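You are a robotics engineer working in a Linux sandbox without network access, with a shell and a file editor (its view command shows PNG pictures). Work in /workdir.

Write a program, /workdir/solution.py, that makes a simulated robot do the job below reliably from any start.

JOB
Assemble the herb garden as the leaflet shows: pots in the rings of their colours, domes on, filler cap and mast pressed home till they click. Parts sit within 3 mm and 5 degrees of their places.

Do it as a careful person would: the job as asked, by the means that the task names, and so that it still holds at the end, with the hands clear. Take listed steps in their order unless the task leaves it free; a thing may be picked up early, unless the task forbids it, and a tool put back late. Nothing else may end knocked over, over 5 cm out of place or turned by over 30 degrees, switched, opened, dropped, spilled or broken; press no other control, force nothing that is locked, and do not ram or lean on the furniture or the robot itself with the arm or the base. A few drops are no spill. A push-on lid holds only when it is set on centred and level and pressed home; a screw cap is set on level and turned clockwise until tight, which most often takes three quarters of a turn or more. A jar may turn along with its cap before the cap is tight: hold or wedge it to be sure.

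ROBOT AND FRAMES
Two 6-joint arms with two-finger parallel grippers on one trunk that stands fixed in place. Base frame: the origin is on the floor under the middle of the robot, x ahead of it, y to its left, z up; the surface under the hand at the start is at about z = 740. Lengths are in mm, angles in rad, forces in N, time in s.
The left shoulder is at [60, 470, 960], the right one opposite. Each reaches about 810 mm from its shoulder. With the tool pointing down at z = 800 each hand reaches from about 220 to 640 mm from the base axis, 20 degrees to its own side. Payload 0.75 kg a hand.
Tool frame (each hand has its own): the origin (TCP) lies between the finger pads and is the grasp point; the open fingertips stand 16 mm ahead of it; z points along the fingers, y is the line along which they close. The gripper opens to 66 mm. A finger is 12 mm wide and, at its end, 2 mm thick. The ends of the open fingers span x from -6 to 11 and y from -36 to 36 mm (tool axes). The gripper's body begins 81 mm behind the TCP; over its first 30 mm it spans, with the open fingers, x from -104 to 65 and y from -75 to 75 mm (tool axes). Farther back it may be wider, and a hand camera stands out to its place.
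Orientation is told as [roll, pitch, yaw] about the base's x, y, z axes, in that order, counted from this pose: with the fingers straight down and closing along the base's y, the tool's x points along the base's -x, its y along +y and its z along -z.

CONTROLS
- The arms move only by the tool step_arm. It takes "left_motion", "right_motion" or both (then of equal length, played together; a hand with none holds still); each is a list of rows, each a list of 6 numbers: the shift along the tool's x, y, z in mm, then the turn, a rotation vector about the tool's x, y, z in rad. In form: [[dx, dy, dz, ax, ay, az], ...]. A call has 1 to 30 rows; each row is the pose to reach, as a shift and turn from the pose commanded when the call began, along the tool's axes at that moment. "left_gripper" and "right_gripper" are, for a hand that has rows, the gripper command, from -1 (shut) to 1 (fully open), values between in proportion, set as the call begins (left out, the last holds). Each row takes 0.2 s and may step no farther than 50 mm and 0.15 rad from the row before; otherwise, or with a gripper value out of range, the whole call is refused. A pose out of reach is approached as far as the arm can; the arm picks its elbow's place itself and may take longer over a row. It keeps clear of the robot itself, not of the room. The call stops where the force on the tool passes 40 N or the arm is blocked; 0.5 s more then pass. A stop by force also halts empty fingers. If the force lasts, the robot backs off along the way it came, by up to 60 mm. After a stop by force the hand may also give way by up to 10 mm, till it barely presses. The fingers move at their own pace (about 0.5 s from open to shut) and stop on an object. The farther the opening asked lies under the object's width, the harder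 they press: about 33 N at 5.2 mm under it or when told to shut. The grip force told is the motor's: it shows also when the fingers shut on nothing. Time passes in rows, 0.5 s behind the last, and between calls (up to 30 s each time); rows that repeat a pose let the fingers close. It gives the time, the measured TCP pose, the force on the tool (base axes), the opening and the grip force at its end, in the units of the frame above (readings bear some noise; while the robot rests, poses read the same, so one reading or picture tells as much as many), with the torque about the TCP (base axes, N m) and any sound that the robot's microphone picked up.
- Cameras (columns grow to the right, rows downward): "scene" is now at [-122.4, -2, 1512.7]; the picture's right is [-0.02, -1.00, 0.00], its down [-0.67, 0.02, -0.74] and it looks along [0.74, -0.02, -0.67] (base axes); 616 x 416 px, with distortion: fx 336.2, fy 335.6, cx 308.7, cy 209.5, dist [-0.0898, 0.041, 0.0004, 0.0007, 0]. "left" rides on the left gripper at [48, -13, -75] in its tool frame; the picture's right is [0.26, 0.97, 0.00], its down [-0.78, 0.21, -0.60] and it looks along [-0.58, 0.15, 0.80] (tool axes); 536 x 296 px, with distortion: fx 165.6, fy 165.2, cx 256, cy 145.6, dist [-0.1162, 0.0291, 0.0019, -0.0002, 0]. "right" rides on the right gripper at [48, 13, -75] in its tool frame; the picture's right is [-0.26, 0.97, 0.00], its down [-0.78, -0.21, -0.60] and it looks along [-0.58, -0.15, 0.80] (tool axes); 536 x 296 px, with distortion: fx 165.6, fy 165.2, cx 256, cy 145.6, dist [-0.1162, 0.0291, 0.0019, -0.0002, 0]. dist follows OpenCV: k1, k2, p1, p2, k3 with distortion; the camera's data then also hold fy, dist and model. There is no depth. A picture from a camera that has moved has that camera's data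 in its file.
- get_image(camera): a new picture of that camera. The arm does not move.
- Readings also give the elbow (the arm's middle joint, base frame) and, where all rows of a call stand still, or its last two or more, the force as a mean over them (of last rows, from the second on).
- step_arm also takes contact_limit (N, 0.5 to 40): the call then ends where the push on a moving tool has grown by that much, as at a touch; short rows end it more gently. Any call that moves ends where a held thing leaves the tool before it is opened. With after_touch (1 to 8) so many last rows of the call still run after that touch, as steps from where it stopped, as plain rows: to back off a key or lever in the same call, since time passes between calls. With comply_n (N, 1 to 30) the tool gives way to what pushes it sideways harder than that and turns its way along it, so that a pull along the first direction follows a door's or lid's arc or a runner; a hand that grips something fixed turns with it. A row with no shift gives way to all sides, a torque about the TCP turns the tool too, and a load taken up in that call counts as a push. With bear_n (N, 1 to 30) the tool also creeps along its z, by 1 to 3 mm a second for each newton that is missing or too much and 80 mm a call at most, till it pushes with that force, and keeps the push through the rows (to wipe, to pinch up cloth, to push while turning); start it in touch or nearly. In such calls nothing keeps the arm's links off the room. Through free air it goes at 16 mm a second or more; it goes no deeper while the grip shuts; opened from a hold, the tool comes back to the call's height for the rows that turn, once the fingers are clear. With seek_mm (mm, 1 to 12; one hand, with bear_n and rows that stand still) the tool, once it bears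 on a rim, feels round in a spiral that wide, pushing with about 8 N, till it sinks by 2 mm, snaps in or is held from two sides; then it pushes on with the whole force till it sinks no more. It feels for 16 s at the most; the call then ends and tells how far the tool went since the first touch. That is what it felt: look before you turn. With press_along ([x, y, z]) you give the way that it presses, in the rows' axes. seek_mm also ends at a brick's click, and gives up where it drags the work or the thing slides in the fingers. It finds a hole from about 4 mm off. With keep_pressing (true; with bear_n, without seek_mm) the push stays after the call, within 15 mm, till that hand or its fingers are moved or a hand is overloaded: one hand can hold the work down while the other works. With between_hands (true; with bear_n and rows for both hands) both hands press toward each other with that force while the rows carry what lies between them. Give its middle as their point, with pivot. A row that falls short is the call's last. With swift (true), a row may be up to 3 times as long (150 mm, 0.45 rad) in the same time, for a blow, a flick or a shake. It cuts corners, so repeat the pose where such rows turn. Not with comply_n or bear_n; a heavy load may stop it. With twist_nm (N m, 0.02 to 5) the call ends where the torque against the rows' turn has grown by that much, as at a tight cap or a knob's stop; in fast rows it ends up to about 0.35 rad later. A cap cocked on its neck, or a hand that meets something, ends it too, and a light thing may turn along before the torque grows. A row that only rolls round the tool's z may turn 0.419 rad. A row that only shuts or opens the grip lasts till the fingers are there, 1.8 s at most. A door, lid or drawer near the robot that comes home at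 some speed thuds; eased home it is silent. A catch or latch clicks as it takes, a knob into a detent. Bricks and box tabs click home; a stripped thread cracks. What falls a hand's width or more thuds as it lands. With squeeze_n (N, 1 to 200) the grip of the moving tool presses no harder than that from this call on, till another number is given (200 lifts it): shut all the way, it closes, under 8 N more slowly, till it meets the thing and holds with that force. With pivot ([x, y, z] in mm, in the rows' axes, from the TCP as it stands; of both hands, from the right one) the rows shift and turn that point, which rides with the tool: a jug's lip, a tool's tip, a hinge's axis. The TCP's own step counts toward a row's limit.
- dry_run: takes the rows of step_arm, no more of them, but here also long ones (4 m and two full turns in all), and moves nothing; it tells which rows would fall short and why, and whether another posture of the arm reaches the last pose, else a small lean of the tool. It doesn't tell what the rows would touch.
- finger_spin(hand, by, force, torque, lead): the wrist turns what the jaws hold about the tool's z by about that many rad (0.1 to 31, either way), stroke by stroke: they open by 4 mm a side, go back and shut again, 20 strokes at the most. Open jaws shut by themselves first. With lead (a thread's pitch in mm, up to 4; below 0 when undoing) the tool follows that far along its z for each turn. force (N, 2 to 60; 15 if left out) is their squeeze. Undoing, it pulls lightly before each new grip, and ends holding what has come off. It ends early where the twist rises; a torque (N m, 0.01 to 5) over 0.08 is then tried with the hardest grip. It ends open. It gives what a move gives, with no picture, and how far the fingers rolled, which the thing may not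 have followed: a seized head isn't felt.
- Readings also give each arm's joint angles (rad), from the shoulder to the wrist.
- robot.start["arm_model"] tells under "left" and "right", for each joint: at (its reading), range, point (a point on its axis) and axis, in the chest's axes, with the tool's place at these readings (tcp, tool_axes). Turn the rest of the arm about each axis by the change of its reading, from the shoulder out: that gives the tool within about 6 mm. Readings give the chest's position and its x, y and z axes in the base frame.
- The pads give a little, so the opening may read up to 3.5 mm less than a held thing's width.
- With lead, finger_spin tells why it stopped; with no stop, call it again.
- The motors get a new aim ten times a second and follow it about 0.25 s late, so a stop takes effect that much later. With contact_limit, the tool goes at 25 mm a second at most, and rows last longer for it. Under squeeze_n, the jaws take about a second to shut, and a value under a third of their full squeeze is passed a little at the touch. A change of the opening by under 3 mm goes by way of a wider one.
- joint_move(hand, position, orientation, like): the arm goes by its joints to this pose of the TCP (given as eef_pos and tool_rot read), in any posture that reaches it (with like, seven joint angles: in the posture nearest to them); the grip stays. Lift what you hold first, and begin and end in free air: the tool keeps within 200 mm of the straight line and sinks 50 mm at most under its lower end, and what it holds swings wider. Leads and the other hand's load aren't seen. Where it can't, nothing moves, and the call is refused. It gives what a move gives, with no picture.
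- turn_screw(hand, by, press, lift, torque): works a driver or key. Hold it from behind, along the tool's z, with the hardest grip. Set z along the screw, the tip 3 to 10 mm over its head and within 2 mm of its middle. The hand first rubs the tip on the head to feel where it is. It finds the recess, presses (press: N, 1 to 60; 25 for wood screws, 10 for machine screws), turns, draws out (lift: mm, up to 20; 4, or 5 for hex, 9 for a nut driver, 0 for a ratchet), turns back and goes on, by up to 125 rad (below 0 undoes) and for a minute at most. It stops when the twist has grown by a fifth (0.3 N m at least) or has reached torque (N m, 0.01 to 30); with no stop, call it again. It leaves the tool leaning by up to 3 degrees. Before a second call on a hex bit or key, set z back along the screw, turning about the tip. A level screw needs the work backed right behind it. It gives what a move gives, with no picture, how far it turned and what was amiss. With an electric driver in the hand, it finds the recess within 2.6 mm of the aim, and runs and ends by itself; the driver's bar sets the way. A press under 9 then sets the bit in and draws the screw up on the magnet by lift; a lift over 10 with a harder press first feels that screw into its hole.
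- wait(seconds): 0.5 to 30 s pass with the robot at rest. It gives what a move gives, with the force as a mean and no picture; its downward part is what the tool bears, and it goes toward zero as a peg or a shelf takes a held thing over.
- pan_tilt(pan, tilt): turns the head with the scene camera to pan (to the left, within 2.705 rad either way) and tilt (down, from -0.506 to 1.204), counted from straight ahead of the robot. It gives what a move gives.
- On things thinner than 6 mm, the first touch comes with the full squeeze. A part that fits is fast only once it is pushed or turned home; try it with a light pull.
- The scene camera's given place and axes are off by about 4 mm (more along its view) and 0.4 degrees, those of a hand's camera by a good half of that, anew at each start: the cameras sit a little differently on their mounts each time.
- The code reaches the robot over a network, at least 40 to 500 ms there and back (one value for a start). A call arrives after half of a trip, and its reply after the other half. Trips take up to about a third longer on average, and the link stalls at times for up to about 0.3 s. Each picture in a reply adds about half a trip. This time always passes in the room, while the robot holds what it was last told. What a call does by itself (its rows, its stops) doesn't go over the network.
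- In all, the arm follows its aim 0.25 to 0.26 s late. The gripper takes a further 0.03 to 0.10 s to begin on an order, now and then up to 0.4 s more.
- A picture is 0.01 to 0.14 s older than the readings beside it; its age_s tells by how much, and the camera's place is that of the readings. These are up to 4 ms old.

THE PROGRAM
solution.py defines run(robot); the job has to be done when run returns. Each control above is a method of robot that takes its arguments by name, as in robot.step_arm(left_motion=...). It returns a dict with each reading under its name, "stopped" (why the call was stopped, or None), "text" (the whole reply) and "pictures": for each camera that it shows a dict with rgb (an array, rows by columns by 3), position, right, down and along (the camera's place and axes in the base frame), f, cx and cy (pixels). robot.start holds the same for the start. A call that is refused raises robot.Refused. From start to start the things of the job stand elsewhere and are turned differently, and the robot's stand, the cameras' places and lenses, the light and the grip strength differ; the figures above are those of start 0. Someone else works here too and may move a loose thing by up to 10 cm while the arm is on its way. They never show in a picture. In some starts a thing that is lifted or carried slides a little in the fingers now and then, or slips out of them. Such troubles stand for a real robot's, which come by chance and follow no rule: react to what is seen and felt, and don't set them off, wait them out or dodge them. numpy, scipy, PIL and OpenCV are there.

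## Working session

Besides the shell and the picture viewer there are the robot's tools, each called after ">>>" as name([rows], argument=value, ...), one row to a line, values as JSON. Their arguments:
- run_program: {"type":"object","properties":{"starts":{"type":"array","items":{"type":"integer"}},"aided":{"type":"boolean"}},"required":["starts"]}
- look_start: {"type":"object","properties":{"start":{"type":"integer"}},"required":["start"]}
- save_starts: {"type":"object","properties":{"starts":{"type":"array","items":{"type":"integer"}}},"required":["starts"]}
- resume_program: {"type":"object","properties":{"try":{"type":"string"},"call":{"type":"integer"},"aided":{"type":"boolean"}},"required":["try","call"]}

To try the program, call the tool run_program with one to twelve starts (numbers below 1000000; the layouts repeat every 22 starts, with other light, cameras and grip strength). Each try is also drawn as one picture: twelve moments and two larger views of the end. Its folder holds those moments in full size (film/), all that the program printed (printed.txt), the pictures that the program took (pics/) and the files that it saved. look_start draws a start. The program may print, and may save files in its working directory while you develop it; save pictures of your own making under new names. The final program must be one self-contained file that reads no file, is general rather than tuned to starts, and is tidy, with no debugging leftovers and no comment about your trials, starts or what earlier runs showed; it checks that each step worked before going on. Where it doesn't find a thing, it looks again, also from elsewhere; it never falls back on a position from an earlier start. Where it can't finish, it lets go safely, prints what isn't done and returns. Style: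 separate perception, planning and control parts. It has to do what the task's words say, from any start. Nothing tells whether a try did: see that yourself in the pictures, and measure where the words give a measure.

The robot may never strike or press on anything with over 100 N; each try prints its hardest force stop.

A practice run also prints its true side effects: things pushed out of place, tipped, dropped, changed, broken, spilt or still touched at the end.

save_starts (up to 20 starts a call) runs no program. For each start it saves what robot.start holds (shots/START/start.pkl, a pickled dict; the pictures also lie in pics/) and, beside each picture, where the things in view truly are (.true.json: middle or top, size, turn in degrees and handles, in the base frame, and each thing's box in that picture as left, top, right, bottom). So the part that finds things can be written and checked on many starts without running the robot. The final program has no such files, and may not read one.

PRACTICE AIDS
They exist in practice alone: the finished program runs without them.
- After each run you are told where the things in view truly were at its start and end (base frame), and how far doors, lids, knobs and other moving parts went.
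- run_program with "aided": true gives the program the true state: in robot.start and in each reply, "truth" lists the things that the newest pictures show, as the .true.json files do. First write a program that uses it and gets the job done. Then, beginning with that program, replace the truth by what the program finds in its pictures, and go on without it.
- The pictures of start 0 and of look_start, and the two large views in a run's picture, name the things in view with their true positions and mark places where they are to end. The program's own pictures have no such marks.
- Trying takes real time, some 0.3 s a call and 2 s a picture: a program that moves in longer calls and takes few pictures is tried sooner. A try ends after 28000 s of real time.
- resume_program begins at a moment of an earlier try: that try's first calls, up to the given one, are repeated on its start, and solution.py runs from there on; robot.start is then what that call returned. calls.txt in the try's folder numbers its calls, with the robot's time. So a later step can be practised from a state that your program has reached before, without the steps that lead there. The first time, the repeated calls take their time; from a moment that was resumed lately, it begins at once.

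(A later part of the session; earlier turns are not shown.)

```bash
cd /workdir && cat src/m_body.py src/n_fitting.py
```

```text
class Body:
    """Both arms and the head, with what they know of the table."""

    HEAD_POSES = ((0.0, 0.8), (-0.2, 0.7), (0.2, 0.9))

    def __init__(self, robot):
        self.link = Link(robot)
        self.arms = {side: Arm(self.link, side) for side in SHOULDER}
        self.layout = Layout()
        self.head, self.head_mount = None, np.eye(4)

    def other(self, arm):
        return self.arms["left" if arm.side == "right" else "right"]

    def hands(self, *without):
        """The hands and their loads as posed shapes."""
        arms = [arm for arm in self.arms.values() if arm not in without]
        return ([(hand_shape(arm.opening), arm.tool) for arm in arms]
                + [(SHAPES[arm.cargo], arm.tool @ arm.held) for arm in arms if arm.cargo])

    def room(self, arm, *without):
        other = self.other(arm)
        return Room(self.layout.things(*without) + self.hands(arm), arm_balls(other.side, other.q, other.opening))

    def travel(self, arm, goal, opening=None):
        cargo = apply(arm.held, SHAPES[arm.cargo].hull_points()) if arm.cargo else None
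        path = goal is not None and route(arm.side, arm.q, goal, self.room(arm), max(arm.opening, opening or 0), cargo)
        if not path:
            raise Setback(f"no clear way for the {arm.side} arm")
        arm.run(path, opening=opening)
        arm.learn(path[-1])

    def face(self, arm, target, distance, turn, lean):
        """Bring an empty hand's camera to a view of the target; turn and lean are in degrees."""
        self.travel(arm, best_viewpoint(arm.side, target, distance, turn * DEG, lean * DEG, self.room(arm)), 66)

    def go_home(self, arm):
        """Clear the scene camera's view; a held part stays upright."""
        if arm.cargo:
            turn = rot(-Z * bearing(arm.side, arm.tool[:3, 3]))
            self.travel(arm, pose(arm.home[:3, 3] + (90, 0, -40), turn @ arm.tool[:3, :3]))
        elif norm((arm.tool - arm.home)[:3, 3]) > 40:
            self.travel(arm, arm.home, opening=66)

    def scene(self, head=HEAD_POSES[0]):
        if head != self.head:
            self.link("pan_tilt", pan=head[0], tilt=head[1])
            self.head = head
        picture = self.link("get_image", camera="scene")["pictures"]["scene"]
        return View(picture, View.camera_of(picture) @ self.head_mount)

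    # ---- finding the things

    def other_views(self, by_hand):
        """Pictures of the table from more and more places, each with the hands that it may show."""
        for head in self.HEAD_POSES[1:2 if by_hand else 3]:
            yield self.scene(head), self.hands()
        for side, sign in (("right", -1), ("left", 1)) if by_hand else ():
            arm = self.arms[side]
            for x, y, turn in ((600, 330, 0), (420, 300, -25 * sign), (520, 60, 0)) if arm.cargo is None else ():
                try:
                    self.face(arm, np.array([x, sign * y, TABLE_Z]), 330, turn, 20)
                except Setback:
                    continue
                yield arm.look(), self.hands(arm)
            self.go_home(arm)

    def survey(self, suspects=(), by_hand=True):
        """Check that the things on the table are where they were; look for the others and for the suspects."""
        layout, view = self.layout, self.scene()
        held = [arm.cargo for arm in self.arms.values()]
        standing = [name for name, T in layout.where.items() if T[2, 3] < TABLE_Z + 9 and name != "leaflet"]
        lost = [name for name in standing if name in suspects or seems_moved(layout, view, self.hands(), name)]
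        lost += [name for name in SHAPES if name not in [*layout.where, *held]]
        for name in set(lost) - {"trough"}:
            layout.where.pop(name, None)
        views = itertools.chain([(view, self.hands())], self.other_views(by_hand))
        while lost and (seen := next(views, None)):
            lost = search(layout, *seen, lost)
        for arm in self.arms.values():
            if arm.cargo is None:
                self.go_home(arm)
        if "trough" in lost:
            raise Setback("the trough is not found")

    def calibrate(self):
        """Find the joints' offsets and the head camera's error from views of the trough."""
        first = self.layout.where["trough"]
        calibration, middle = Calibration(first), apply(first, (0, 0, 50))
        for arm in self.arms.values():
            for turn, lean, spin in ((0, 25, 0), (-25, 35, -35), (25, 35, 35), (10, 15, -40), (-10, 15, 40)):
                arm.offsets = calibration.offsets(arm.side)
                heading = bearing(arm.side, middle) + turn * DEG
                self.travel(arm, viewpoint(arm.side, middle, 240, heading, lean * DEG, spin * DEG))
                view = arm.look()
                fit = self.layout.fit(view, "trough", calibration.expected(arm.side, arm.read_q))
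                if fit.support > 0.62:
                    calibration.add(arm.side, arm.read_q, view.tool, fit)
            self.go_home(arm)
        for side, arm in self.arms.items():
            arm.offsets = calibration.offsets(side)
        view = self.scene()
        again = self.layout.fit(view, "trough", Fit(first, slack_of(3, 0.1, 0.1, 1)))
        if again.support < 0.5 or norm((again.T - first)[:3, 3]) > 4:
            raise Setback("the trough has been moved")
        if any(sum(seen[0] == side for seen in calibration.sightings) < 3 for side in self.arms):
            raise Setback("the hands' cameras do not make out the trough")
        correction = calibration.trough() @ inv(levelled(again.T, TABLE_Z))
        self.head_mount = self.head_mount @ inv(view.camera) @ correction @ view.camera
        self.layout.where = {name: correction @ T for name, T in self.layout.where.items()}

    # ---- a held part

    def check_hold(self, arm):
        """Find the held part again; gives how it has moved in the tool frame."""
        view, loose = arm.look(), slip_slack(arm.tool, arm.held)
        sliding = Fit(view.tool, loose).loosened(np.r_[0, 0, 10, 0, 0, 0][:, None]).slack
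        found = self.layout.track(view, arm.cargo, Fit(arm.tool @ arm.held), 0.4 * loose, sliding)
        before, arm.held = arm.held, arm.held if found is None else inv(arm.tool) @ found[0].T
        return arm.held @ inv(before)


class Fitting:
    """Sets a held part on its seat, steering by the camera of this hand or of the other one."""

    UNSURE = slack_of(2.5, 2.0, 1.5, 1.5)
    DRIFT = slack_of(0.3, 0.6, 0.25, 0.25)

    def __init__(self, body, arm):
        self.body, self.layout, self.arm = body, body.layout, arm
        self.name, self.part = arm.cargo, PARTS[arm.cargo]
        self.eye = body.other(arm) if self.part.watch else arm
        self.posts = itertools.cycle(self.part.watch[1:] if self.part.watch else ())
        self.seat, self.held, self.slack = self.layout.seat(self.name), arm.held, self.UNSURE
        self.poise = 4.0 if self.part.clicks else 1.0 if self.part.loose else 0.0

    def offset(self):
        """The part's pose, counted from its seat."""
        return inv(self.seat) @ self.arm.tool @ self.held

    def height(self):
        return self.offset()[2, 3]

    def stray(self, aim=(0, 0)):
        return norm(self.offset()[:2, 3] - aim)

    def tool_for(self, offset):
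        return self.seat @ offset @ inv(self.held)

    def measure(self, touched=False):
        arm, part, watched = self.arm, self.part, self.eye is not self.arm
        if watched and touched:
            self.follow_slip()
        view, loose = self.eye.look(), slip_slack(arm.tool, self.held)
        hand = [(hand_shape(arm.opening), arm.tool)] if watched else []
        base = self.layout.sight(view, part.base, 3.0, hand + [(part.shape, arm.tool @ self.held)])
        if base is None:
            raise Setback(f"the {part.base} is not where it was")
        offset = self.offset()
        anchor = Fit(arm.tool @ self.held)
        if watched:
            anchor = base.carrying(part.seat @ offset, view.sight_slack(anchor.T[:3, 3]))
        slack = Fit(anchor.T, self.slack).loosened(0.4 * loose if touched else self.DRIFT).slack
        found = self.layout.track(view, self.name, anchor, slack, loose, hand)
        if found is None:
            raise Setback(f"the {self.name} is not seen in the hand")
        fit, anchored = found
        self.slack, self.held = fit.slack, inv(arm.tool) @ fit.T
        if watched:
            self.seat = anchored @ inv(offset)
        else:
            self.seat, arm.held = base.T @ part.seat, self.held

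    def measure_anew(self):
        """Measure from the watching hand's next viewpoint."""
        self.body.face(self.eye, apply(self.layout.seat(self.name), self.part.watch[0]), 200, *next(self.posts))
        self.measure()

    def follow_slip(self):
        """Let the holding hand's own camera tell whether the part has slid."""
        slip = self.body.check_hold(self.arm)
        if norm(apply(slip, PINCH) - PINCH) + 50 * norm(rotvec(slip[:3, :3])) > 4:
            self.held, self.slack = slip @ self.held, self.UNSURE

    def take_bearings(self):
        if self.part.watch:
            self.measure_anew()
            self.measure_anew()
            self.follow_slip()
        else:
            self.measure()

    def line_up(self, aim):
        """Come down in steps until the part hangs straight over the aim (x and y from its seat)."""
        for step, clear in enumerate((10, 4, 4, 4, 4, 4, 4, 4, 4, 4)):
            goal = self.tool_for(pose((*aim, self.part.entry + clear)))
            self.arm.steer(*([] if self.part.loose else [lifted(goal, 5)]), goal, step=8)
            self.measure()
            allowed = (1.4 if self.part.loose else 0.8) + 0.1 * step
            if self.height() < self.part.entry + 8 and self.stray(aim) < allowed:
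                if self.part.watch and not self.part.corner:
                    self.measure_anew()
                if self.stray(aim) < allowed + 0.2:
                    return
        if self.stray(aim) > 3:
            raise Setback(f"the {self.name} does not line up with its seat")

    def tuck_in(self):
        """Dip one corner into the hole, push it against the walls, and level the part there."""
        x, y, lip = self.part.corner
        rise = min(10.0, abs(y) / 5)
        depth = 2 + 0.4 * rise

        def tipped(height, outward, share):
            corner = np.array([x + outward * np.sign(x), y + outward * np.sign(y), lip + height])
            return self.tool_for(pose(corner, rot(share * rise / 2 * np.array([-1 / y, 1 / x, 0]))) @ pose((-x, -y, 0)))

        self.arm.glide(tipped(3, -2.2, 1), tipped(-depth, -2.2, 1), tipped(-depth, 3, 1),
                       tipped(-depth - 3, 3, 0), tipped(self.poise - lip, 0, 0), step=2.5)

    def insert(self, aim):
        """Lower the part into its seat; tells whether it went in."""
        part = self.part
        if part.corner:
            self.tuck_in()
        else:
            if part.watch:
                self.arm.glide(self.tool_for(pose((*aim, part.entry - 11))), step=3)
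                self.measure(touched=True)
                if self.height() > part.entry - 4.5:
                    return False
            self.arm.glide(self.tool_for(pose(Z * self.poise)), step=5)
        self.measure(touched=True)
        return self.height() < max(self.poise + 3.5, part.clicks * part.entry / 2)

    def centre(self):
        """Even out the play that a loose part has in its seat."""
        for _ in range(6):
            if not self.part.loose or (self.stray() < 0.9 and self.height() < self.poise + 2):
                break
            self.arm.steer(self.tool_for(pose(Z * self.poise)), step=8)
            self.measure()

    def press_home(self):
        for newtons in (12, 12, 15, 15, 20, 25):
            self.arm.press(max(self.height(), 0), newtons)
            if self.arm.link.catch == "shut":
                return
            self.measure(touched=True)
            self.centre()
        raise Setback(f"the {self.name} does not click")

    def seat_part(self):
        """Where the part does not go in, try again, also a little to each side."""
        self.take_bearings()
        for aim in ((0, 0), (0, 0), (0, 0), (1.2, 0), (0, 1.2), (-1.2, 0), (0, -1.2)):
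            self.line_up(aim)
            if self.insert(aim):
                self.centre()
                return self.press_home() if self.part.clicks else None
            self.arm.glide(lifted(self.arm.tool, max(self.part.entry + 7 - self.height(), 4)), step=5)
        raise Setback(f"the {self.name} does not go in")
```

```bash
cd /workdir && cat src/c_parts.py src/e_layout.py
```

```text
# A finger as convex pieces in the tool frame, with y counted outward from its pad.
FINGER = [
    Solid([(x, y, 15.6) for x in (-1.2, 8.4) for y in (0, 3.2)]
          + [(x, y, z) for x, z in ((-25, -52), (20, -40)) for y in (5.5, 26.5)]),
    Solid([(16 + 10.5 * np.cos(a), y, -50 + 10.5 * np.sin(a))
           for a in np.arange(12) * np.pi / 6 for y in (6.5, 26.6)]),
    box((-18.5, 19), (7, 26.5), (-85, -45)),
]


def finger_outline(opening):
    """The straight stretches of both fingers' outlines, as a hand's camera sees them."""
    shape = Shape(2.0)
    stretches = [((-1.24, -0.27, 15), (-23.81, 5.95, -48), (-1, -0.5, 0)),
                 ((-0.24, -0.27, 15.71), (7.7, -0.27, 15.71), (0, -1, 0)),
                 ((8.7, 3.04, 15), (16.29, 18.1, -22), (1, 0, 0.3)),
                 ((-18.14, 7.3, -59), (-18.14, 7.3, -66), (-1, -0.5, 0)),
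                 ((25.52, 14, -44), (25.52, 25, -44), (1, 0, 1))]
    for mirror in ((1, 1, 1), (1, -1, 1)):
        for a, b, outward in stretches:
            shape.line((a + Y * opening / 2) * mirror, (b + Y * opening / 2) * mirror,
                       np.multiply(outward, mirror), "dark")
    return shape


RIM_Z = 72.0
LEDGE_Z = 62.0
GAUGE_XY = (104.0, 30.0)
SOCKET_XY = (0.0, 88.0)
NECK_XY = (104.0, -28.0)
RING_XY = {"green": (-92.0, 14.0), "yellow": (-26.0, 14.0), "purple": (40.0, 14.0)}
DECK_TOP = 6.0
HANDLE_XY = (-26.0, -40.0)
TENON_Z = 200.0


def trough_shape():
    shape = Shape(4.0)
    shape.rectangle((-140, 140), (-70, 70), RIM_Z, "bright", corner=10)
    shape.rectangle((-133, 133), (-63, 63), RIM_Z, "bright", side=-1, corner=3)
    shape.rectangle((-140, 140), (-70, 70), 0, "pale", corner=10, weight=0.5)
    shape.line((-19, 107, RIM_Z), (19, 107, RIM_Z), Y, "bright")
    shape.rectangle((-8.5, 8.5), (79.5, 96.5), RIM_Z, "bright", side=-1, weight=2)
    shape.circle(16.2, 22.4, "bright", side=-1, centre=GAUGE_XY, weight=0.5)
    shape.circle(19.2, 22.4, "bright", centre=GAUGE_XY, weight=0.5)
    for side in (1, -1):
        shape.line((19 * side, 72, RIM_Z), (19 * side, 107, RIM_Z), side * X, "bright")
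        for thickness, top in ((7, RIM_Z), (13, LEDGE_Z)):
            shape.solids += [box((140 * side, (140 - thickness) * side), (-70, 70), (0, top)),
                             box((-140, 140), (70 * side, (70 - thickness) * side), (0, top))]
    shape.solids += [box((-139, 139), (-69, 69), (-1, 3)), box((-19, 19), (70, 107), (0, RIM_Z))]
    along = np.linspace(-130, 130, 7)
    shape.mark("pale", 2, lattice(along, (-60, -20, 20, 60), (RIM_Z,)), lattice(along, (-66,), (12,)))
    shape.mark("table", 1, lattice(along, (-86,), (0,)), lattice((-156, 156), (-20, 20, 60), (RIM_Z,)))
    shape.mark("table", 0.3, lattice((-120, -80, -45, 45, 80, 120), (84,), (RIM_Z,)))
    return shape


def deck_shape():
    shape = Shape(4.0)
    shape.block((-132.3, 132.3), (-62.1, 62.1), (0.7, DECK_TOP), "pale")
    for colour, centre in RING_XY.items():
        shape.circle(32, DECK_TOP + 0.3, colour, centre=centre)
        shape.circle(24.9, DECK_TOP + 0.3, colour, side=-1, centre=centre, weight=0.5)
    shape.circle(6.9, DECK_TOP, "bright", side=-1, centre=GAUGE_XY, weight=2)
    shape.circle(9, 18, "bright", side=-1, centre=NECK_XY, weight=2)
    shape.circle(12.9, DECK_TOP, "dark", centre=NECK_XY)
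    x, y = HANDLE_XY
    shape.solids += [box((x - 30, x + 30), (y - 6, y + 6), (DECK_TOP, 30)),
                     lathe([(12.6, DECK_TOP), (12.6, 15), (11, 18)], NECK_XY)]
    along = np.linspace(-122, 122, 7)
    shape.mark("pale", 2, lattice(along, (-54, -30, 55), (DECK_TOP,)), lattice((84, 122), (0, 30), (DECK_TOP,)))
    shape.mark("table", 1, lattice(along, (-76, 76), (0,)), lattice((-146, 146), (-45, 0, 45), (0,)))
    shape.mark("pale", -1, *(hoop(14, DECK_TOP, centre) for centre in RING_XY.values()))
    return shape


def pot_shape(colour):
    shape = Shape(2.5)
    shape.circle(27.5, 57.5, "any")
    shape.circle(24.5, 58, "dark")
    shape.circle(27.5, 46, "any", weight=0.5)
    shape.circle(19.2, 0, colour)
    shape.flank((27.5, 46), (27.5, 57.5), colour)
    shape.flank((19.2, 0), (23.1, 46), colour)
    shape.solids += [lathe([(27.5, 46), (27.5, 58)]), lathe([(19.2, 0), (23.1, 46)]),
                     lathe([(8, 58), (15, 63), (15, 70), (8, 75)])]
    shape.mark(colour, 2, hoop(12, 4))
    shape.mark(colour, 1, hoop(25, 50))
    shape.mark(colour, -2, hoop(62, 30))
    return shape


def cap_shape():
    shape = Shape(2.0)
    shape.circle(18, 0, "blue")
    shape.circle(17.5, 17, "any")
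    shape.flank((18, 0), (18, 16), "blue")
    shape.solids += [lathe([(18, 0), (18, 16), (17.5, 17)])]
    shape.mark("blue", 1, hoop(12, 4), hoop(12, 14))
    shape.mark("blue", -1, hoop(36, 9))
    return shape


def float_shape():
    shape = Shape(2.0)
    shape.circle(15, 0, "orange")
    shape.circle(15, 18, "any")
    shape.flank((15, 0), (15, 18), "orange")
    shape.flank((5, 18), (5, 66), "any")
    shape.flank((5, 66), (5, 78), "orange")
    shape.solids += [lathe([(15, 0), (15, 18)]), lathe([(5, 0), (5, 82)])]
    shape.mark("orange", 2, hoop(9, 5))
    shape.mark("pale", 1, lattice((0,), (0,), (36, 44, 52)))
    shape.mark("orange", 1, (0, 0, 74))
    shape.mark("orange", -2, hoop(34, 9))
    return shape


def dome_shape():
    shape = Shape(2.0)
    shape.circle(8.7, 43, "bright", weight=1.5)
    shape.circle(8.7, 39.3, "bright")
    shape.circle(24, 8, "bright")
    shape.circle(22.3, 10.5, "bright", side=-1)
    shape.circle(22.6, 0, "any", weight=0.3)
    shape.solids += [lathe([(23.5, 0), (23.5, 26), (8, 39)]), lathe([(8.7, 39.3), (8.7, 43)])]
    shape.mark("glint", 1, hoop(3, 42))
    shape.mark("glint", 1, hoop(23, 9))
    shape.mark("glint", -1, hoop(31, 9))
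    shape.mark("table", 0.5, hoop(46, 20))
    return shape


def mast_shape():
    shape = Shape(3.0)
    shape.block((-7.9, 7.9), (-7.9, 7.9), (0, TENON_Z), "any", weight=0.7, ridged=True)
    shape.block((-6.05, 6.05), (-6.05, 6.05), (TENON_Z - 2, 230), "dark", rounding=1.3, weight=2)
    shape.rectangle((-6.05, 6.05), (-6.05, 6.05), TENON_Z + 0.1, "dark", weight=3)
    return shape


def holder_shape():
    shape = Shape(4.0)
    shape.block((-35, 35), (-35, 35), (0, 40), "pale")
    shape.mark("wood", 1, hoop(28, 6))
    shape.mark("table", -1, lattice((-29, 0, 29), (-29, 29), (4, 38)))
    shape.mark("table", 1, hoop(66, 20))
    shape.mark("wood", -1, hoop(66, 20))
    return shape


def leaflet_shape():
    shape = Shape(8.0)
    foot, top = np.array([210.0, 0, 0]), np.array([210.0, 168, 250])
    shape.line(foot * (-1, 1, 1), foot, -Y, "pale")
    for mirror in ((1, 1, 1), (-1, 1, 1)):
        shape.line(foot * mirror, top * mirror, X * mirror, "bright")
    shape.solids += [Solid([corner * (side, 1, 1) for corner in (foot, top, top * (1, 1, 0)) for side in (1, -1)])]
    along = np.linspace(-198, 198, 9)
    shape.mark("pale", 2, lattice(along, (7,), (10,)), lattice(along, (40,), (60,)), lattice(along, (120,), (180,)))
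    shape.mark("table", 1, lattice(along, (-18,), (0,)), lattice((-232, 232), (0, 30, 60, 90), (0,)))
    return shape


def lamp_shape():
    shape = Shape(3.0)
    shape.block((-110.5, 110.5), (-55.2, -14.7), (0, 16.2), "dark", rounding=4.7)
    shape.block((-16, 16), (23.5, 55.5), (0, 30), "dark", weight=2)
    shape.block((-11.8, 11.8), (-19, 26), (0, 18), "dark", rounding=1)
    shape.rectangle((-6.8, 6.8), (32.7, 46.3), 30, "dark", weight=2)
    shape.circle(5.8, 16.6, "bright", centre=(87, -35))
    along = np.linspace(-102, 102, 8)
    shape.mark("black", 2, lattice(along, (-47, -25), (10,)))
    shape.mark("black", 1, lattice((-7, 7), (5, 30, 48), (16,)))
    shape.mark("black", -2, lattice(along, (-76,), (8,)), lattice((-90, -50, 50, 90), (15, 50), (8,)),
               lattice((-128, 128), (-35,), (8,)))
    return shape


def block_shape(*solids):
    shape = Shape(1.0)
    shape.solids += solids
    return shape


def hand_shape(opening):
    return block_shape(box((-40, 40), (-75, 75), (-111, -81)), box((-104, 65), (-35, 35), (-220, -81)),
                       *(Solid((piece.points + Y * opening / 2) * (1, side, 1)) for piece in FINGER for side in (1, -1)))


STAND = block_shape(box((-400, 165), (-400, 400), (0, 915)))
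TROUGH = trough_shape()
DECK = deck_shape()
POTS = {colour: pot_shape(colour) for colour in RING_XY}
CAP = cap_shape()
FLOAT = float_shape()
DOME = dome_shape()
MAST = mast_shape()
HOLDER = holder_shape()
LEAFLET = leaflet_shape()
LAMP = lamp_shape()

PINCH = np.array([3.0, 0, 9.0])


def grips_at(point, leans, heading=0.0):
    """Tool poses that pinch at the point, one for each lean (degrees), the best first."""
    return [leaning(point, heading, lean * DEG) @ pose(-PINCH) for lean in leans]


class Part:
    """How a part is held and where it goes.

    It looks the same after a turn by 1 / folds, sits at `seat` on its base,
    and first meets the base when it is `entry` above that seat.
    Where it hides its seat from the hand that holds it, the other hand watches: `watch` gives
    the point to look at, and the turns and leans (degrees) of the viewpoints.
    A tight part without a lead-in goes in corner first: `corner` gives that corner's
    x and y, and how far above the seat it meets the hole. A `loose` part has to be centred by hand.
    """

    def __init__(self, shape, hand, grips, folds, base, seat, entry, watch=None, corner=None,
                 loose=False, clicks=False):
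        self.shape, self.hand, self.grips = shape, hand, grips
        self.turns = [upright(0, 0, 0, 2 * np.pi * k / folds) for k in range(folds)]
        self.base, self.seat, self.entry = base, pose(seat), entry
        self.watch, self.corner, self.loose, self.clicks = watch, corner, loose, clicks


def grip_width(shape, grip):
    return shape.width_at(apply(grip, PINCH), grip[:3, 1])


ROUND = 24
PARTS = {
    "float": Part(FLOAT, "right", grips_at((0, 0, 70), (20, 30, 10, 40, 50)), ROUND, "trough", (*GAUGE_XY, 10), 12),
    "deck": Part(DECK, "left", grips_at((*HANDLE_XY, 18), (15, 25, 5, 35)), 1, "trough", (0, 0, LEDGE_Z), 30,
                 watch=((80, 10, 15), (-20, 35), (30, 28)), corner=(132, 62, 10)),
    "cap": Part(CAP, "right", grips_at((0, 0, 12), (15, 25, 5, 35, 45)), ROUND, "deck", (*NECK_XY, 6.3), 12,
                loose=True, clicks=True),
    **{colour + " pot": Part(POTS[colour], "right", grips_at((0, 0, 57.5), (20, 30, 10, 40, 50)), ROUND,
                             "deck", (*xy, -40), 46, loose=True) for colour, xy in RING_XY.items()},
    **{colour + " dome": Part(DOME, "right", grips_at((0, 0, 22), (25, 35, 15, 45, 5)), ROUND,
                              "deck", (*xy, 10.7), 8, corner=(-16, 16, 8), loose=True)
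       for colour, xy in RING_XY.items()},
    "mast": Part(MAST, "right", grips_at((0, 0, 170), (45, 40, 50, 58)), 4, "trough", (*SOCKET_XY, 22), 50,
                 watch=((0, 0, 58), (-20, 35), (35, 30)), clicks=True),
    "lamp": Part(LAMP, "left", grips_at((0, 5, 12), (45, 40, 50, 35, 55), np.pi / 2)
                 + grips_at((-32, -35, 11), (35, 42, 25)), 1, "mast", (0, -39.5, TENON_Z), 30,
                 watch=((0, 39.5, 15), (-15, 32), (55, 32))),
}
SHAPES = {"trough": TROUGH, "leaflet": LEAFLET, "holder": HOLDER, **{name: part.shape for name, part in PARTS.items()}}


class Layout:
    """Where each thing is believed to be, and which parts are fitted."""

    TOOL_SLACK = slack_of(2.0, 2.0, 0.7, 0.7)
    PLAY = slack_of(0.7, 0.3, 0.3, 0.3)

    def __init__(self):
        self.where = {}
        self.fitted = []

    def things(self, *without):
        return [(SHAPES[name], T) for name, T in self.where.items() if name not in without]

    def seat(self, name):
        return self.where[PARTS[name].base] @ PARTS[name].seat

    def put(self, name, T):
        """Note a thing's pose; the fitted parts move with the trough."""
        if name == "trough":
            for rider in self.fitted:
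                self.where[rider] = T @ inv(self.where[name]) @ self.where[rider]
        self.where[name] = T

    def correct(self, name, T):
        """Take over a sighting's place and heading; the thing rests as it did."""
        old = self.where[name]
        turn = rot(Z * twist_between(old, T)[5])
        self.put(name, pose((*T[:2, 3], old[2, 3]), turn @ old[:3, :3]))

    def expected(self, view, name, doubt):
        return Fit(view.tool, self.TOOL_SLACK).carrying(inv(view.tool) @ self.where[name],
                                                        slack_of(doubt, 0.1, 0.1, doubt / 3))

    def fit(self, view, name, prior, screens=()):
        view.screens = self.things(name) + list(screens)
        return locate([view], SHAPES[name], prior)

    def sight(self, view, name, doubt=2.0, screens=()):
        """Find a thing in a hand's picture, with the help of what it sits on; doubt is in mm.

        Gives None where the picture should show the thing plainly and does not.
        """
        prior = self.expected(view, name, doubt)
        if name in self.fitted:
            base = self.sight(view, PARTS[name].base, doubt, screens)
            if base is None:
                return None
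            prior = base.carrying(PARTS[name].seat, self.PLAY)
        fit = self.fit(view, name, prior, screens)
        if fit.support > 0.45 and fit.count > 20:
            return fit
        return prior if len(Outline(view, SHAPES[name], prior.T)) < 70 else None

    def track(self, view, name, anchor, slack, loose, screens=()):
        """Find a part within the slack of an anchor pose, or within the loose slack if it has slid or tipped.

        The anchor has a slack of its own and takes its share of what the picture shows.
        Gives the part's pose with its slack against the anchor, and the anchor's pose; or None.
        """
        fit = self.fit(view, name, anchor.loosened(slack), screens)
        if fit.support < 0.8:
            wide = self.fit(view, name, anchor.loosened(loose), screens)
            if wide.support > fit.support + 0.1 and wide.count > 1.15 * fit.count:
                fit, slack = self.fit(view, name, Fit(wide.T, anchor.loosened(loose).slack), screens), loose
        if fit.support < 0.35 or fit.count < 15:
            return None
        own = slack @ slack.T
        total = own + anchor.slack @ anchor.slack.T
        share, moved = own @ np.linalg.inv(total), twist_between(anchor.T, fit.T)
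        remaining = own - share @ (total - fit.slack @ fit.slack.T) @ share.T
        return Fit(fit.T, np.linalg.cholesky(remaining)), nudged(anchor.T, moved - share @ moved)


def slip_slack(tool, held):
    """How a held part may shift between the flat pads: along them, and about the line they close on."""
    spread = np.kron(np.eye(2), tool[:3, :3]) @ np.diag([4, 0.3, 4, 0.4 * DEG, 7 * DEG, 0.4 * DEG])
    return Fit(tool @ pose(PINCH), spread).carrying(pose(-PINCH) @ held, slack_of(1.5, 1.5, 1.0, 1.0)).slack


def squared(held, grip):
    """A gripped part's pose in the tool once the pads have centred it and lined it up."""
    pinch = held @ grip @ pose(PINCH)
    return pose(pinch[:3, 3] * (1, 0, 1), turn_between(pinch[:3, 1], Y) @ pinch[:3, :3]) @ inv(grip @ pose(PINCH))
```

```bash
cd /workdir && cat src/i_choices.py src/e_survey.py; cat dev/devlib.py dev/res.sh dev/build.sh dev/lg.sh
```

```text
HOVER = 22.0


def backed(tool, distance):
    """The pose on the way in to a grip, which runs between straight down and along the fingers."""
    return shifted(tool, distance * unit(Z - tool[:3, 2]))


def effort(side, poses, room, opening):
    """How awkward the poses are for the arm; infinite if one is out of reach or touches something."""
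    postures = [posture(side, poses[0])]
    if postures[0] is None or follow(side, postures[0], straight(poses[0], poses[-1])) is None:
        return np.inf
    postures += [posture(side, tool, postures[0]) for tool in poses[1:]]
    if any(q is None for q in postures):
        return np.inf
    gap = room.gaps([arm_balls(side, q, opening) for q in postures]).min()
    q, wrist_bend = postures[0], min(abs(q[4]) for q in postures)
    strain = (max(max(stretch(side, tool) for tool in poses) - 540, 0) / 25) ** 2 + (max(q[1] - 1.02, 0) / 0.06) ** 2
    return np.inf if gap < 0.5 else strain + 8 * np.exp(-gap / 4) + 0.4 * (q[3] ** 2 + q[5] ** 2) + 0.1 / wrist_bend ** 2


def easiest(options, cost):
    """The least cost and the option that has it."""
    costs = [cost(option) for option in options]
    return min(costs), options[int(np.argmin(costs))]


def taking_effort(side, tool, room, opening):
    return effort(side, [tool, lifted(tool, 45), backed(tool, 20), backed(tool, 45), backed(tool, 70)], room, opening)


def best_turn(part, seat, held, room):
    """The effort and the turn of the part with which it is best set on its seat."""
    def cost(turn):
        tool = seat @ turn @ inv(held)
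        return effort(part.hand, [tool, backed(tool, 20), backed(tool, 50), lifted(tool, part.entry + HOVER)],
                      room, grip_width(part.shape, inv(held)) + 8)

    return easiest(part.turns, cost)


def best_grip(part, lies, seat, room):
    """The effort and the tool's pose in the part's frame that serve best both to take it and to set it."""
    plans = []
    for rank, grip in enumerate(part.grips):
        opening = grip_width(part.shape, grip) + 12
        taking, turn = easiest(part.turns, lambda t: taking_effort(part.hand, lies @ t @ grip, room, opening))
        plans.append((0.4 * rank + taking + best_turn(part, seat, inv(grip), room)[0], turn @ grip))
        if plans[-1][0] < 0.4 * rank + 1.0:
            break
    return min(plans, key=lambda plan: plan[0])


def best_viewpoint(side, target, distance, turn, lean, room):
    """A clear viewpoint near the one that is turned so far from the arm's own bearing."""
    def candidate(change):
        extra_turn, extra_lean, extra_distance = change
        return viewpoint(side, target, distance + extra_distance,
                         bearing(side, target) + turn + extra_turn * DEG, lean + extra_lean * DEG)

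    def cost(change):
        q = posture(side, candidate(change))
        gap = -1 if q is None else room.gaps([arm_balls(side, q, 66)])[0]
        return np.inf if gap < 12 else norm(np.divide(change, (15, 10, 20))) + max(30 - gap, 0) / 4

    least, change = easiest(list(itertools.product((0, -15, 15, -30, 30), (0, -10, 10, 20), (0, 20, 45, 80))), cost)
    return None if least == np.inf else candidate(change)


def free_place(part, held, room):
    """The tool's pose that sets a held part down on a clear spot of the table, or None."""
    outline = part.shape.hull_points()
    spots = [SHOULDER[part.hand][:2] + reach * np.array([np.cos(angle), np.sin(angle)])
             for reach in (430, 360, 500, 570) for angle in np.arange(-0.7, 0.8, 0.1)]
    places = [upright(*spot, TABLE_Z, bearing(part.hand, spot) - np.pi / 2) for spot in spots if abs(spot[1]) < 480]
    for room_wanted in (45, 25, 10):
        for place in places:
            if clearance(room.things, apply(place, outline)).min() > room_wanted:
                cost, turn = best_turn(part, place, held, room)
                if cost < np.inf:
                    return place @ turn @ inv(held)
    return None


def farthest_reach(trough):
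    """The most that an arm must stretch to fit a part with the trough standing there."""
    where, most = {"trough": trough}, 0.0
    for name, part in PARTS.items():
        where[name] = where[part.base] @ part.seat
        above = lifted(where[name], part.entry + HOVER)
        turns = part.turns[::max(len(part.turns) // 8, 1)]
        most = max(most, min(stretch(part.hand, above @ turn @ grip) for turn in turns for grip in part.grips[:2]))
    return most


def best_trough_place(start, things):
    """Where to draw the trough so that both arms reach all of it and it touches nothing on its way."""
    outline = TROUGH.hull_points()

    def cost(goal):
        twist = twist_between(start, goal)
        return (max(farthest_reach(goal) - 545, 0) / 10) ** 2 + norm(twist[:3]) / 80 + (twist[5] / (15 * DEG)) ** 2

    def crowding(goal):
        way = np.vstack([apply(T, outline) for T in straight(start, goal, 40)])
        return (max(22 - clearance(things, way).min(), 0) / 4) ** 2

    goals = [upright(x, y, TABLE_Z, yaw * DEG)
             for x in range(360, 431, 14) for y in range(-50, 31, 10) for yaw in range(-114, -83, 6)]
    best, least = start, cost(start)
    for own, goal in sorted(((cost(goal), goal) for goal in goals), key=lambda pair: pair[0]):
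        if own < least and own + crowding(goal) < least:
            best, least = goal, own + crowding(goal)
    return best


# Colours as log(red / green), log(blue / green) and log brightness, counted from the table's; and their spreads.
COLOURS = {
    "table": ((0.0, 0.0, 0.0), (0.07, 0.07, 0.35)),
    "sunlit": ((0.08, 0.02, 0.45), (0.06, 0.07, 0.25)),
    "pale": ((0.24, 0.09, 0.45), (0.06, 0.09, 0.25)),
    "wood": ((0.36, -0.1, 0.3), (0.06, 0.09, 0.25)),
    "black": ((0.17, 0.15, -0.95), (0.12, 0.12, 0.4)),
    "green": ((-0.43, -0.42, -0.7), (0.16, 0.2, 0.4)),
    "yellow": ((0.39, -0.97, -0.2), (0.12, 0.25, 0.4)),
    "purple": ((0.54, 0.71, -0.6), (0.18, 0.22, 0.4)),
    "blue": ((-0.35, 0.62, -0.15), (0.2, 0.2, 0.4)),
    "orange": ((0.56, -0.38, 0.1), (0.12, 0.14, 0.3)),
}


class Overview:
    """Searches the whole table in one view, by the colours of the things' marks and then by their edges."""

    CELL = 3
    BORDER = 90
    XS = np.arange(200, 880, 2 * CELL)
    YS = np.arange(-620, 621, 2 * CELL)

    def __init__(self, view):
        self.view = view
        log = np.log(view.rgb + 12)
        pixels = view.project(lattice(self.XS[15:-15:3], self.YS[25:-25:3], (TABLE_Z,)))
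        log -= np.median(view.sample(log, pixels[view.is_open(pixels)][None])[0], axis=0)
        features = np.dstack([log[..., 0] - log[..., 1], log[..., 2] - log[..., 1], log.mean(2)])
        likeness = {name: np.exp(-0.5 * (((features - middle) / spread) ** 2).sum(2))
                    for name, (middle, spread) in COLOURS.items()}
        self.maps = {name: value / (sum(likeness.values()) + 0.02) for name, value in likeness.items()}
        self.maps["table"] += self.maps["sunlit"]
        width = int(30 * view.focal[0] / (1.4 * (view.eye[2] - TABLE_Z))) | 1
        self.maps["glint"] = (cv2.morphologyEx(log[..., 0], cv2.MORPH_TOPHAT, np.ones((width, width))) / 0.3).clip(0, 1)
        self.unknown = view.blocked.astype(np.uint8)
        self.plans = {}

    def cover(self, shape, T):
        """Take a thing's pixels out of the search."""
        self.view.screens.append((shape, T))
        for solid in shape.solids:
            corners = np.rint(self.view.project(apply(T, solid.points))).astype(np.int32)
            cv2.fillConvexPoly(self.unknown, cv2.convexHull(corners), 1)
        self.plans.clear()

    def plan(self, colour, z):
        """How well the picture shows the colour over each cell of the level plane at height z."""
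        if (colour, z) not in self.plans:
            xs, ys = (axis[0] + self.CELL * np.arange(-self.BORDER, 2 * len(axis) + self.BORDER)
                      for axis in (self.XS, self.YS))
            pixels = self.view.project(np.dstack([*np.meshgrid(xs, ys, indexing="ij"), np.full((len(xs), len(ys)), z)]))
            known = np.where(self.unknown, 0.15, self.maps[colour]).astype(np.float32)
            self.plans[colour, z] = np.where(self.view.is_open(pixels), self.view.sample(known, pixels), 0.15)
        return self.plans[colour, z]

    def scores(self, shape, rest):
        """How well the marks fit, up to 1, when the shape rests like that at each place on the table."""
        total = 0.0
        for colour, weight, points in shape.marks:
            for x, y, z in apply(rest, points):
                i, j = self.BORDER + round(x / self.CELL), self.BORDER + round(y / self.CELL)
                plan = self.plan(colour, 2 * round(z / 2))
                total = total + weight / len(points) * plan[i:i + 2 * len(self.XS):2, j:j + 2 * len(self.YS):2]
        return total / sum(max(weight, 0) for _, weight, _ in shape.marks)

    def find(self, shape, yaws, least):
        """The likeliest pose of the shape whose edges have at least that support, or None."""
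        rests = [upright(0, 0, TABLE_Z, yaw * DEG) for yaw in yaws]
        scores = np.array([self.scores(shape, rest) for rest in rests])
        best, most = None, 0.0
        for _ in range(12):
            k, i, j = np.unravel_index(scores.argmax(), scores.shape)
            if scores[k, i, j] < max(0.4, most - 0.95):
                break
            guess = shifted(rests[k], (self.XS[i], self.YS[j], 0))
            fit = locate([self.view], shape, Fit(guess, slack_of(6, 0.1, 0.1, 5)))
            if fit.support > least and fit.count > 15 and scores[k, i, j] + fit.support > most:
                best, most = levelled(fit.T, TABLE_Z), scores[k, i, j] + fit.support
            scores[np.abs(np.subtract(yaws, yaws[k])) < 13, max(i - 4, 0):i + 5, max(j - 4, 0):j + 5] = -1
        return best


# The things that stand on the table, the plainest first: their possible yaws, and the support that they need.
SEARCHES = {
    "trough": (range(-150, -29, 5), 0.42),
    "deck": (range(0, 360, 6), 0.6),
    **{colour + " pot": ((0,), 0.55) for colour in RING_XY},
    "float": ((0,), 0.6),
    "cap": ((0,), 0.65),
    "holder": (range(0, 90, 15), 0.6),
    "lamp": (range(0, 360, 6), 0.6),
    "leaflet": (range(-130, -49, 5), 0.3),
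    **{colour + " dome": ((0,), 0.72) for colour in RING_XY},
}


def seems_moved(layout, view, screens, name):
    """Whether the view should show the thing at its noted place and does not."""
    T, view.screens = layout.where[name], layout.things(name) + screens
    fit = refine([view], SHAPES[name], T, Fit(T, slack_of(4, 0.1, 0.1, 2)), (3, 2, 1.5))
    shift = twist_between(T, fit.T)
    in_sight = len(Outline(view, SHAPES[name], T)) > 30
    return in_sight and (fit.support < 0.42 or norm(shift[:3]) + 100 * norm(shift[3:]) > 14)


def search(layout, view, screens, names):
    """Look for the named things all over the table; gives those that the view does not show."""
    view.screens = []
    overview, missing = Overview(view), []
    for shape, T in screens + layout.things(*names, *(layout.fitted if "trough" in names else [])):
        overview.cover(shape, T)
    for name in (name for name in SEARCHES if name in names):
        T = overview.find(SHAPES[name], *SEARCHES[name])
        if T is None:
            missing.append(name)
            continue
        layout.put(name, T)
        for thing in [name] + (layout.fitted if name == "trough" else []):
            overview.cover(SHAPES[thing], layout.where[thing])
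    if "mast" in names:
        standing = "holder" in layout.where and layout.fit(
            view, "mast", Fit(lifted(layout.where["holder"], 8), slack_of(3, 0.1, 0.7, 1)), screens)
        if standing and standing.support > 0.65:
            layout.put("mast", levelled(standing.T, TABLE_Z + 8))
        else:
            missing.append("mast")
    return missing


# ---- development aids ----
import pickle, time, traceback, sys
np.set_printoptions(precision=2, suppress=True, linewidth=200)
VIEWS, CALLS, TAG = [], [], ['']
say = print
LOG = []
def print(*a, **k): LOG.append(' '.join(' '.join(str(x) for x in a).split()))
class Logged:
    def __init__(s, r): s.r = r; s.start = r.start; s.Refused = r.Refused
    def __getattr__(s, name):
        def call(**k):
            o = getattr(s.r, name)(**k)
            CALLS.append(dict(name=name, args=k, tag=TAG[0], out={a: b for a, b in o.items() if a != 'pictures'}))
            if name == 'get_image' and k['camera'] == 'scene':
                VIEWS.append(dict(hand='scene', pic=o['pictures']['scene'], tag=TAG[0], truth=o.get('truth'), call=len(CALLS)))
            if name == 'get_image': s.last_image = o
            if name not in ('get_image',):
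                ex = [l for l in o['text'].split('\n') if l.strip() and not l.startswith(('left_', 'right_', 'chest', 'head', 'time_s', 'truth', 'left joints', 'right joints'))]
                if ex or o.get('stopped'): print('   [%d %s]' % (CALL0[0] + len(CALLS), name), str(ex)[:200])
            return o
        return call
_look = Arm.look
def look(self):
    v = _look(self); o = self.link.robot.last_image
    VIEWS.append(dict(hand=self.side, pic=o['pictures'][self.side], tool=v.tool, read_q=self.read_q.copy(), mount=self.camera.mount, opening=self.opening, tag=TAG[0], truth=o.get('truth'), call=len(CALLS)))
    return v
Arm.look = look
def dump(extra=None):
    open('log.txt', 'w').write('\n'.join(LOG) + '\n')
    pickle.dump(dict(views=VIEWS, calls=CALLS, extra=extra), open('log.pkl', 'wb'))
NAMES = {'herb trough': 'trough', 'pot deck': 'deck', 'grow lamp': 'lamp', 'lamp mast': 'mast', 'mast holder': 'holder', 'float gauge': 'float', 'filler cap': 'cap', 'basil pot': 'green pot', 'thyme pot': 'yellow pot', 'sage pot': 'purple pot', 'seedling dome': 'dome'}
def truth_poses(truth):
    out = {}; k = 0
    for t in truth:
        n = NAMES.get(t['name'])
        if n is None: continue
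        if n == 'dome': n = list(RING_XY)[k] + ' dome'; k += 1
        T = upright(t['centre'][0], t['centre'][1], t['foot_top_z'][0], t['yaw'] * DEG)
        out[n] = T @ pose((0, -18.5, 0)) if n == 'trough' else T
    return out
def deg(t): return np.r_[t[:3], t[3:] / DEG]

def wrap_print(cls, name, fn):
    old = getattr(cls, name)
    def new(self, *a, **k):
        r = old(self, *a, **k); fn(self, r, *a, **k); return r
    setattr(cls, name, new)
FITS = []
_locate = locate
def locate(views, shape, prior):
    f = _locate(views, shape, prior); n = [k for k, s in SHAPES.items() if s is shape]
    if n and VIEWS:
        VIEWS[-1].setdefault('fits', []).append((n[0], f.T, f.support, f.count, prior.T)); FITS.append('%s %.2f/%d' % (n[0], f.support, f.count))
    return f
def fits():
    s = ' | '.join(FITS); FITS.clear(); return s
def _m(self, r, **k):
    rel = self.offset(); arm = self.arm
    print('  v%d off' % (len(VIEWS) - 1), rel[:3, 3], 'rot', np.array([rel[0, 2], rel[1, 2], wrap(yaw_of(rel), 2 * np.pi / len(self.part.turns))]) / DEG, 'F', arm.reply[arm.side + '_contact_force'], fits(), true_offset(arm.link.robot.last_image.get('truth'), self.name))
def true_offset(truth, name):
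    if not truth: return ''
    key = 'seedling dome' if 'dome' in name else [k for k, v in NAMES.items() if v == name][0]
    W = truth_poses(truth); ts = [t for t in truth if t['name'] == key]
    if 'trough' not in W or not ts: return ''
    S = W['trough']; chainl = []; n = name
    while n != 'trough': chainl.append(n); n = PARTS[n].base
    for n in chainl[::-1]: S = S @ PARTS[n].seat
    t = min(ts, key=lambda t: norm(t['centre'] - S[:3, 3]))
    return 'TRUE %s tilt %s' % (apply(inv(S), t['centre']) - Z * t['size'][2] / 2, t['tilt'])
wrap_print(Fitting, 'measure', _m)
wrap_print(Job, 'close_in', lambda self, r, arm, name, grip: print('  v%d close_in' % (len(VIEWS) - 1), name, deg(twist_between(r @ grip, arm.tool)), 'lean %.0f' % (np.arccos(-arm.tool[2, 2]) / DEG), fits()))
wrap_print(Body, 'check_hold', lambda self, r, arm: print('  v%d holds' % (len(VIEWS) - 1), arm.cargo, 'opening', arm.opening, 'tilt %.1f' % (tilt_of(arm.tool @ arm.held) / DEG), 'slip', apply(r, PINCH) - PINCH, '%.1f' % (norm(rotvec(r[:3, :3])) / DEG), fits()))
wrap_print(Body, 'calibrate', lambda self, r: print('cal', [a.offsets / DEG for a in self.arms.values()], fits()[-250:], errors(self)))
wrap_print(Job, 'seen_offset', lambda self, r, name, eye: print('  v%d seated' % (len(VIEWS) - 1), None if r is None else deg(twist_between(np.eye(4), r)), fits()))
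def errors(body):
    t = body.link.robot.last_image.get('truth')
    if not t: return ''
    W = truth_poses(t); out = []
    for n, T in body.layout.where.items():
        if n in W and n not in body.layout.fitted:
            R = min((W[m] for m in W if 'dome' in m), key=lambda R: norm(T - R)) if 'dome' in n else W[n]
            out.append('%s %.0f' % (n, norm((T - R)[:2, 3])))
    return ', '.join(out)
_search = search
def search(layout, view, screens, names):
    r = _search(layout, view, screens, names); fits(); print('  v%d search' % (len(VIEWS) - 1), names if len(names) < 10 else 'all', 'missing', r); return r
def report(job):
    t = job.link.robot.get_image(camera='scene').get('truth')
    return {n: true_offset(t, n) for n in job.layout.fitted} if t else {}
CALL0 = [0]
def save_state(job, key):
    d = dict(layout=job.layout.__dict__, arms={s: {k: v for k, v in a.__dict__.items() if k not in ('link', 'camera', 'reply')} for s, a in job.arms.items()},
             cams={s: {k: v for k, v in a.camera.__dict__.items() if k != 'masks'} for s, a in job.arms.items()}, call=CALL0[0] + len(CALLS),
             body={k: v for k, v in job.body.__dict__.items() if k not in ('link', 'arms', 'layout')})
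    open('state_%s.pkl' % key.replace(' ', '_'), 'wb').write(pickle.dumps(d)); print('== %s: call %d, t=%.0f' % (key, d['call'], max([0] + [c['out'].get('time_s', 0) for c in CALLS[-6:]])))
def load_state(robot, path):
    d = pickle.load(open(path, 'rb')); job = Job.__new__(Job); body = job.body = Body.__new__(Body); body.head = Body.HEAD_POSES[0]; body.head_mount = np.eye(4); body.__dict__.update(d.get('body', {}))
    job.link = body.link = Link(robot); job.layout = body.layout = Layout(); job.layout.__dict__.update(d['layout']); job.arms = body.arms = {}; CALL0[0] = d['call']
    for s in d['arms']:
        a = job.arms[s] = Arm.__new__(Arm); a.__dict__.update(d['arms'][s]); a.link = job.link; job.link.arms.append(a); a.camera = HandCamera.__new__(HandCamera); a.camera.__dict__.update(d['cams'][s]); a.camera.masks = {}; a.reply = {}
    return job
JOB = [None]; COUNT = {}
_attempt, _survey, _recover = Job.attempt, Body.survey, Job.recover
def attempt(self, title, step):
    JOB[0] = self; TAG[0] = title.split(' the')[0]; return _attempt(self, title, step)
def survey(self, *a, **k):
    n = COUNT[TAG[0]] = COUNT.get(TAG[0], -1) + 1; save_state(JOB[0], TAG[0] + str(n or '')); _survey(self, *a, **k); fits()
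def recover(self, regrip):
    say(LOG[-1][:150]); print('SETBACK', fits()); _recover(self, regrip)
Job.attempt, Body.survey, Job.recover = attempt, survey, recover
def run(robot):
    robot = Logged(robot); t0 = time.time()
    try:
        if RESUME:
            job = load_state(robot, '/workdir/runs/%s/state_%s.pkl' % (RESUME[0], RESUME[1].replace(' ', '_'))); steps = job.steps()
            steps = steps[[RESUME[1].startswith(t.split(' the')[0]) for t, _ in steps].index(True):][:RESUME[2] if len(RESUME) > 2 else 99]
            say('done' if all(job.attempt(*s) for s in steps) else 'FAILED')
        else:
            job = Job(robot); job.assemble(); say(LOG[-1])
        print(report(job))
    except Exception: print(traceback.format_exc()); say('CRASH', traceback.format_exc()[-200:])
    print('real %.0f s' % (time.time() - t0)); dump()
#!/bin/bash
# res.sh [RUNDIR step [nsteps]] : builds the dev solution, with resume if given
cd /workdir/dev
if [ -n "$1" ]; then echo "RESUME = ('$1', '$2', ${3:-99})" > cfg.py; grep "== $2:" ../runs/$1/log.txt; else echo "RESUME = None" > cfg.py; fi
./build.sh devlib.py cfg.py
#!/bin/bash
# build.sh [dev files...] -> solution.py
cd /workdir; cat src/[a-z]_*.py > solution.py
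for f in "$@"; do cat dev/$f >> solution.py; done
python -m py_compile solution.py && wc -l solution.py
#!/bin/bash
# lg.sh run start [from-pattern] [lines]
f=/workdir/runs/$(printf %03d $1)_start$2/log.txt
if [ -n "$3" ]; then grep -A${4:-15} -- "$3" $f | cut -c1-210; else cut -c1-210 $f; fi
```

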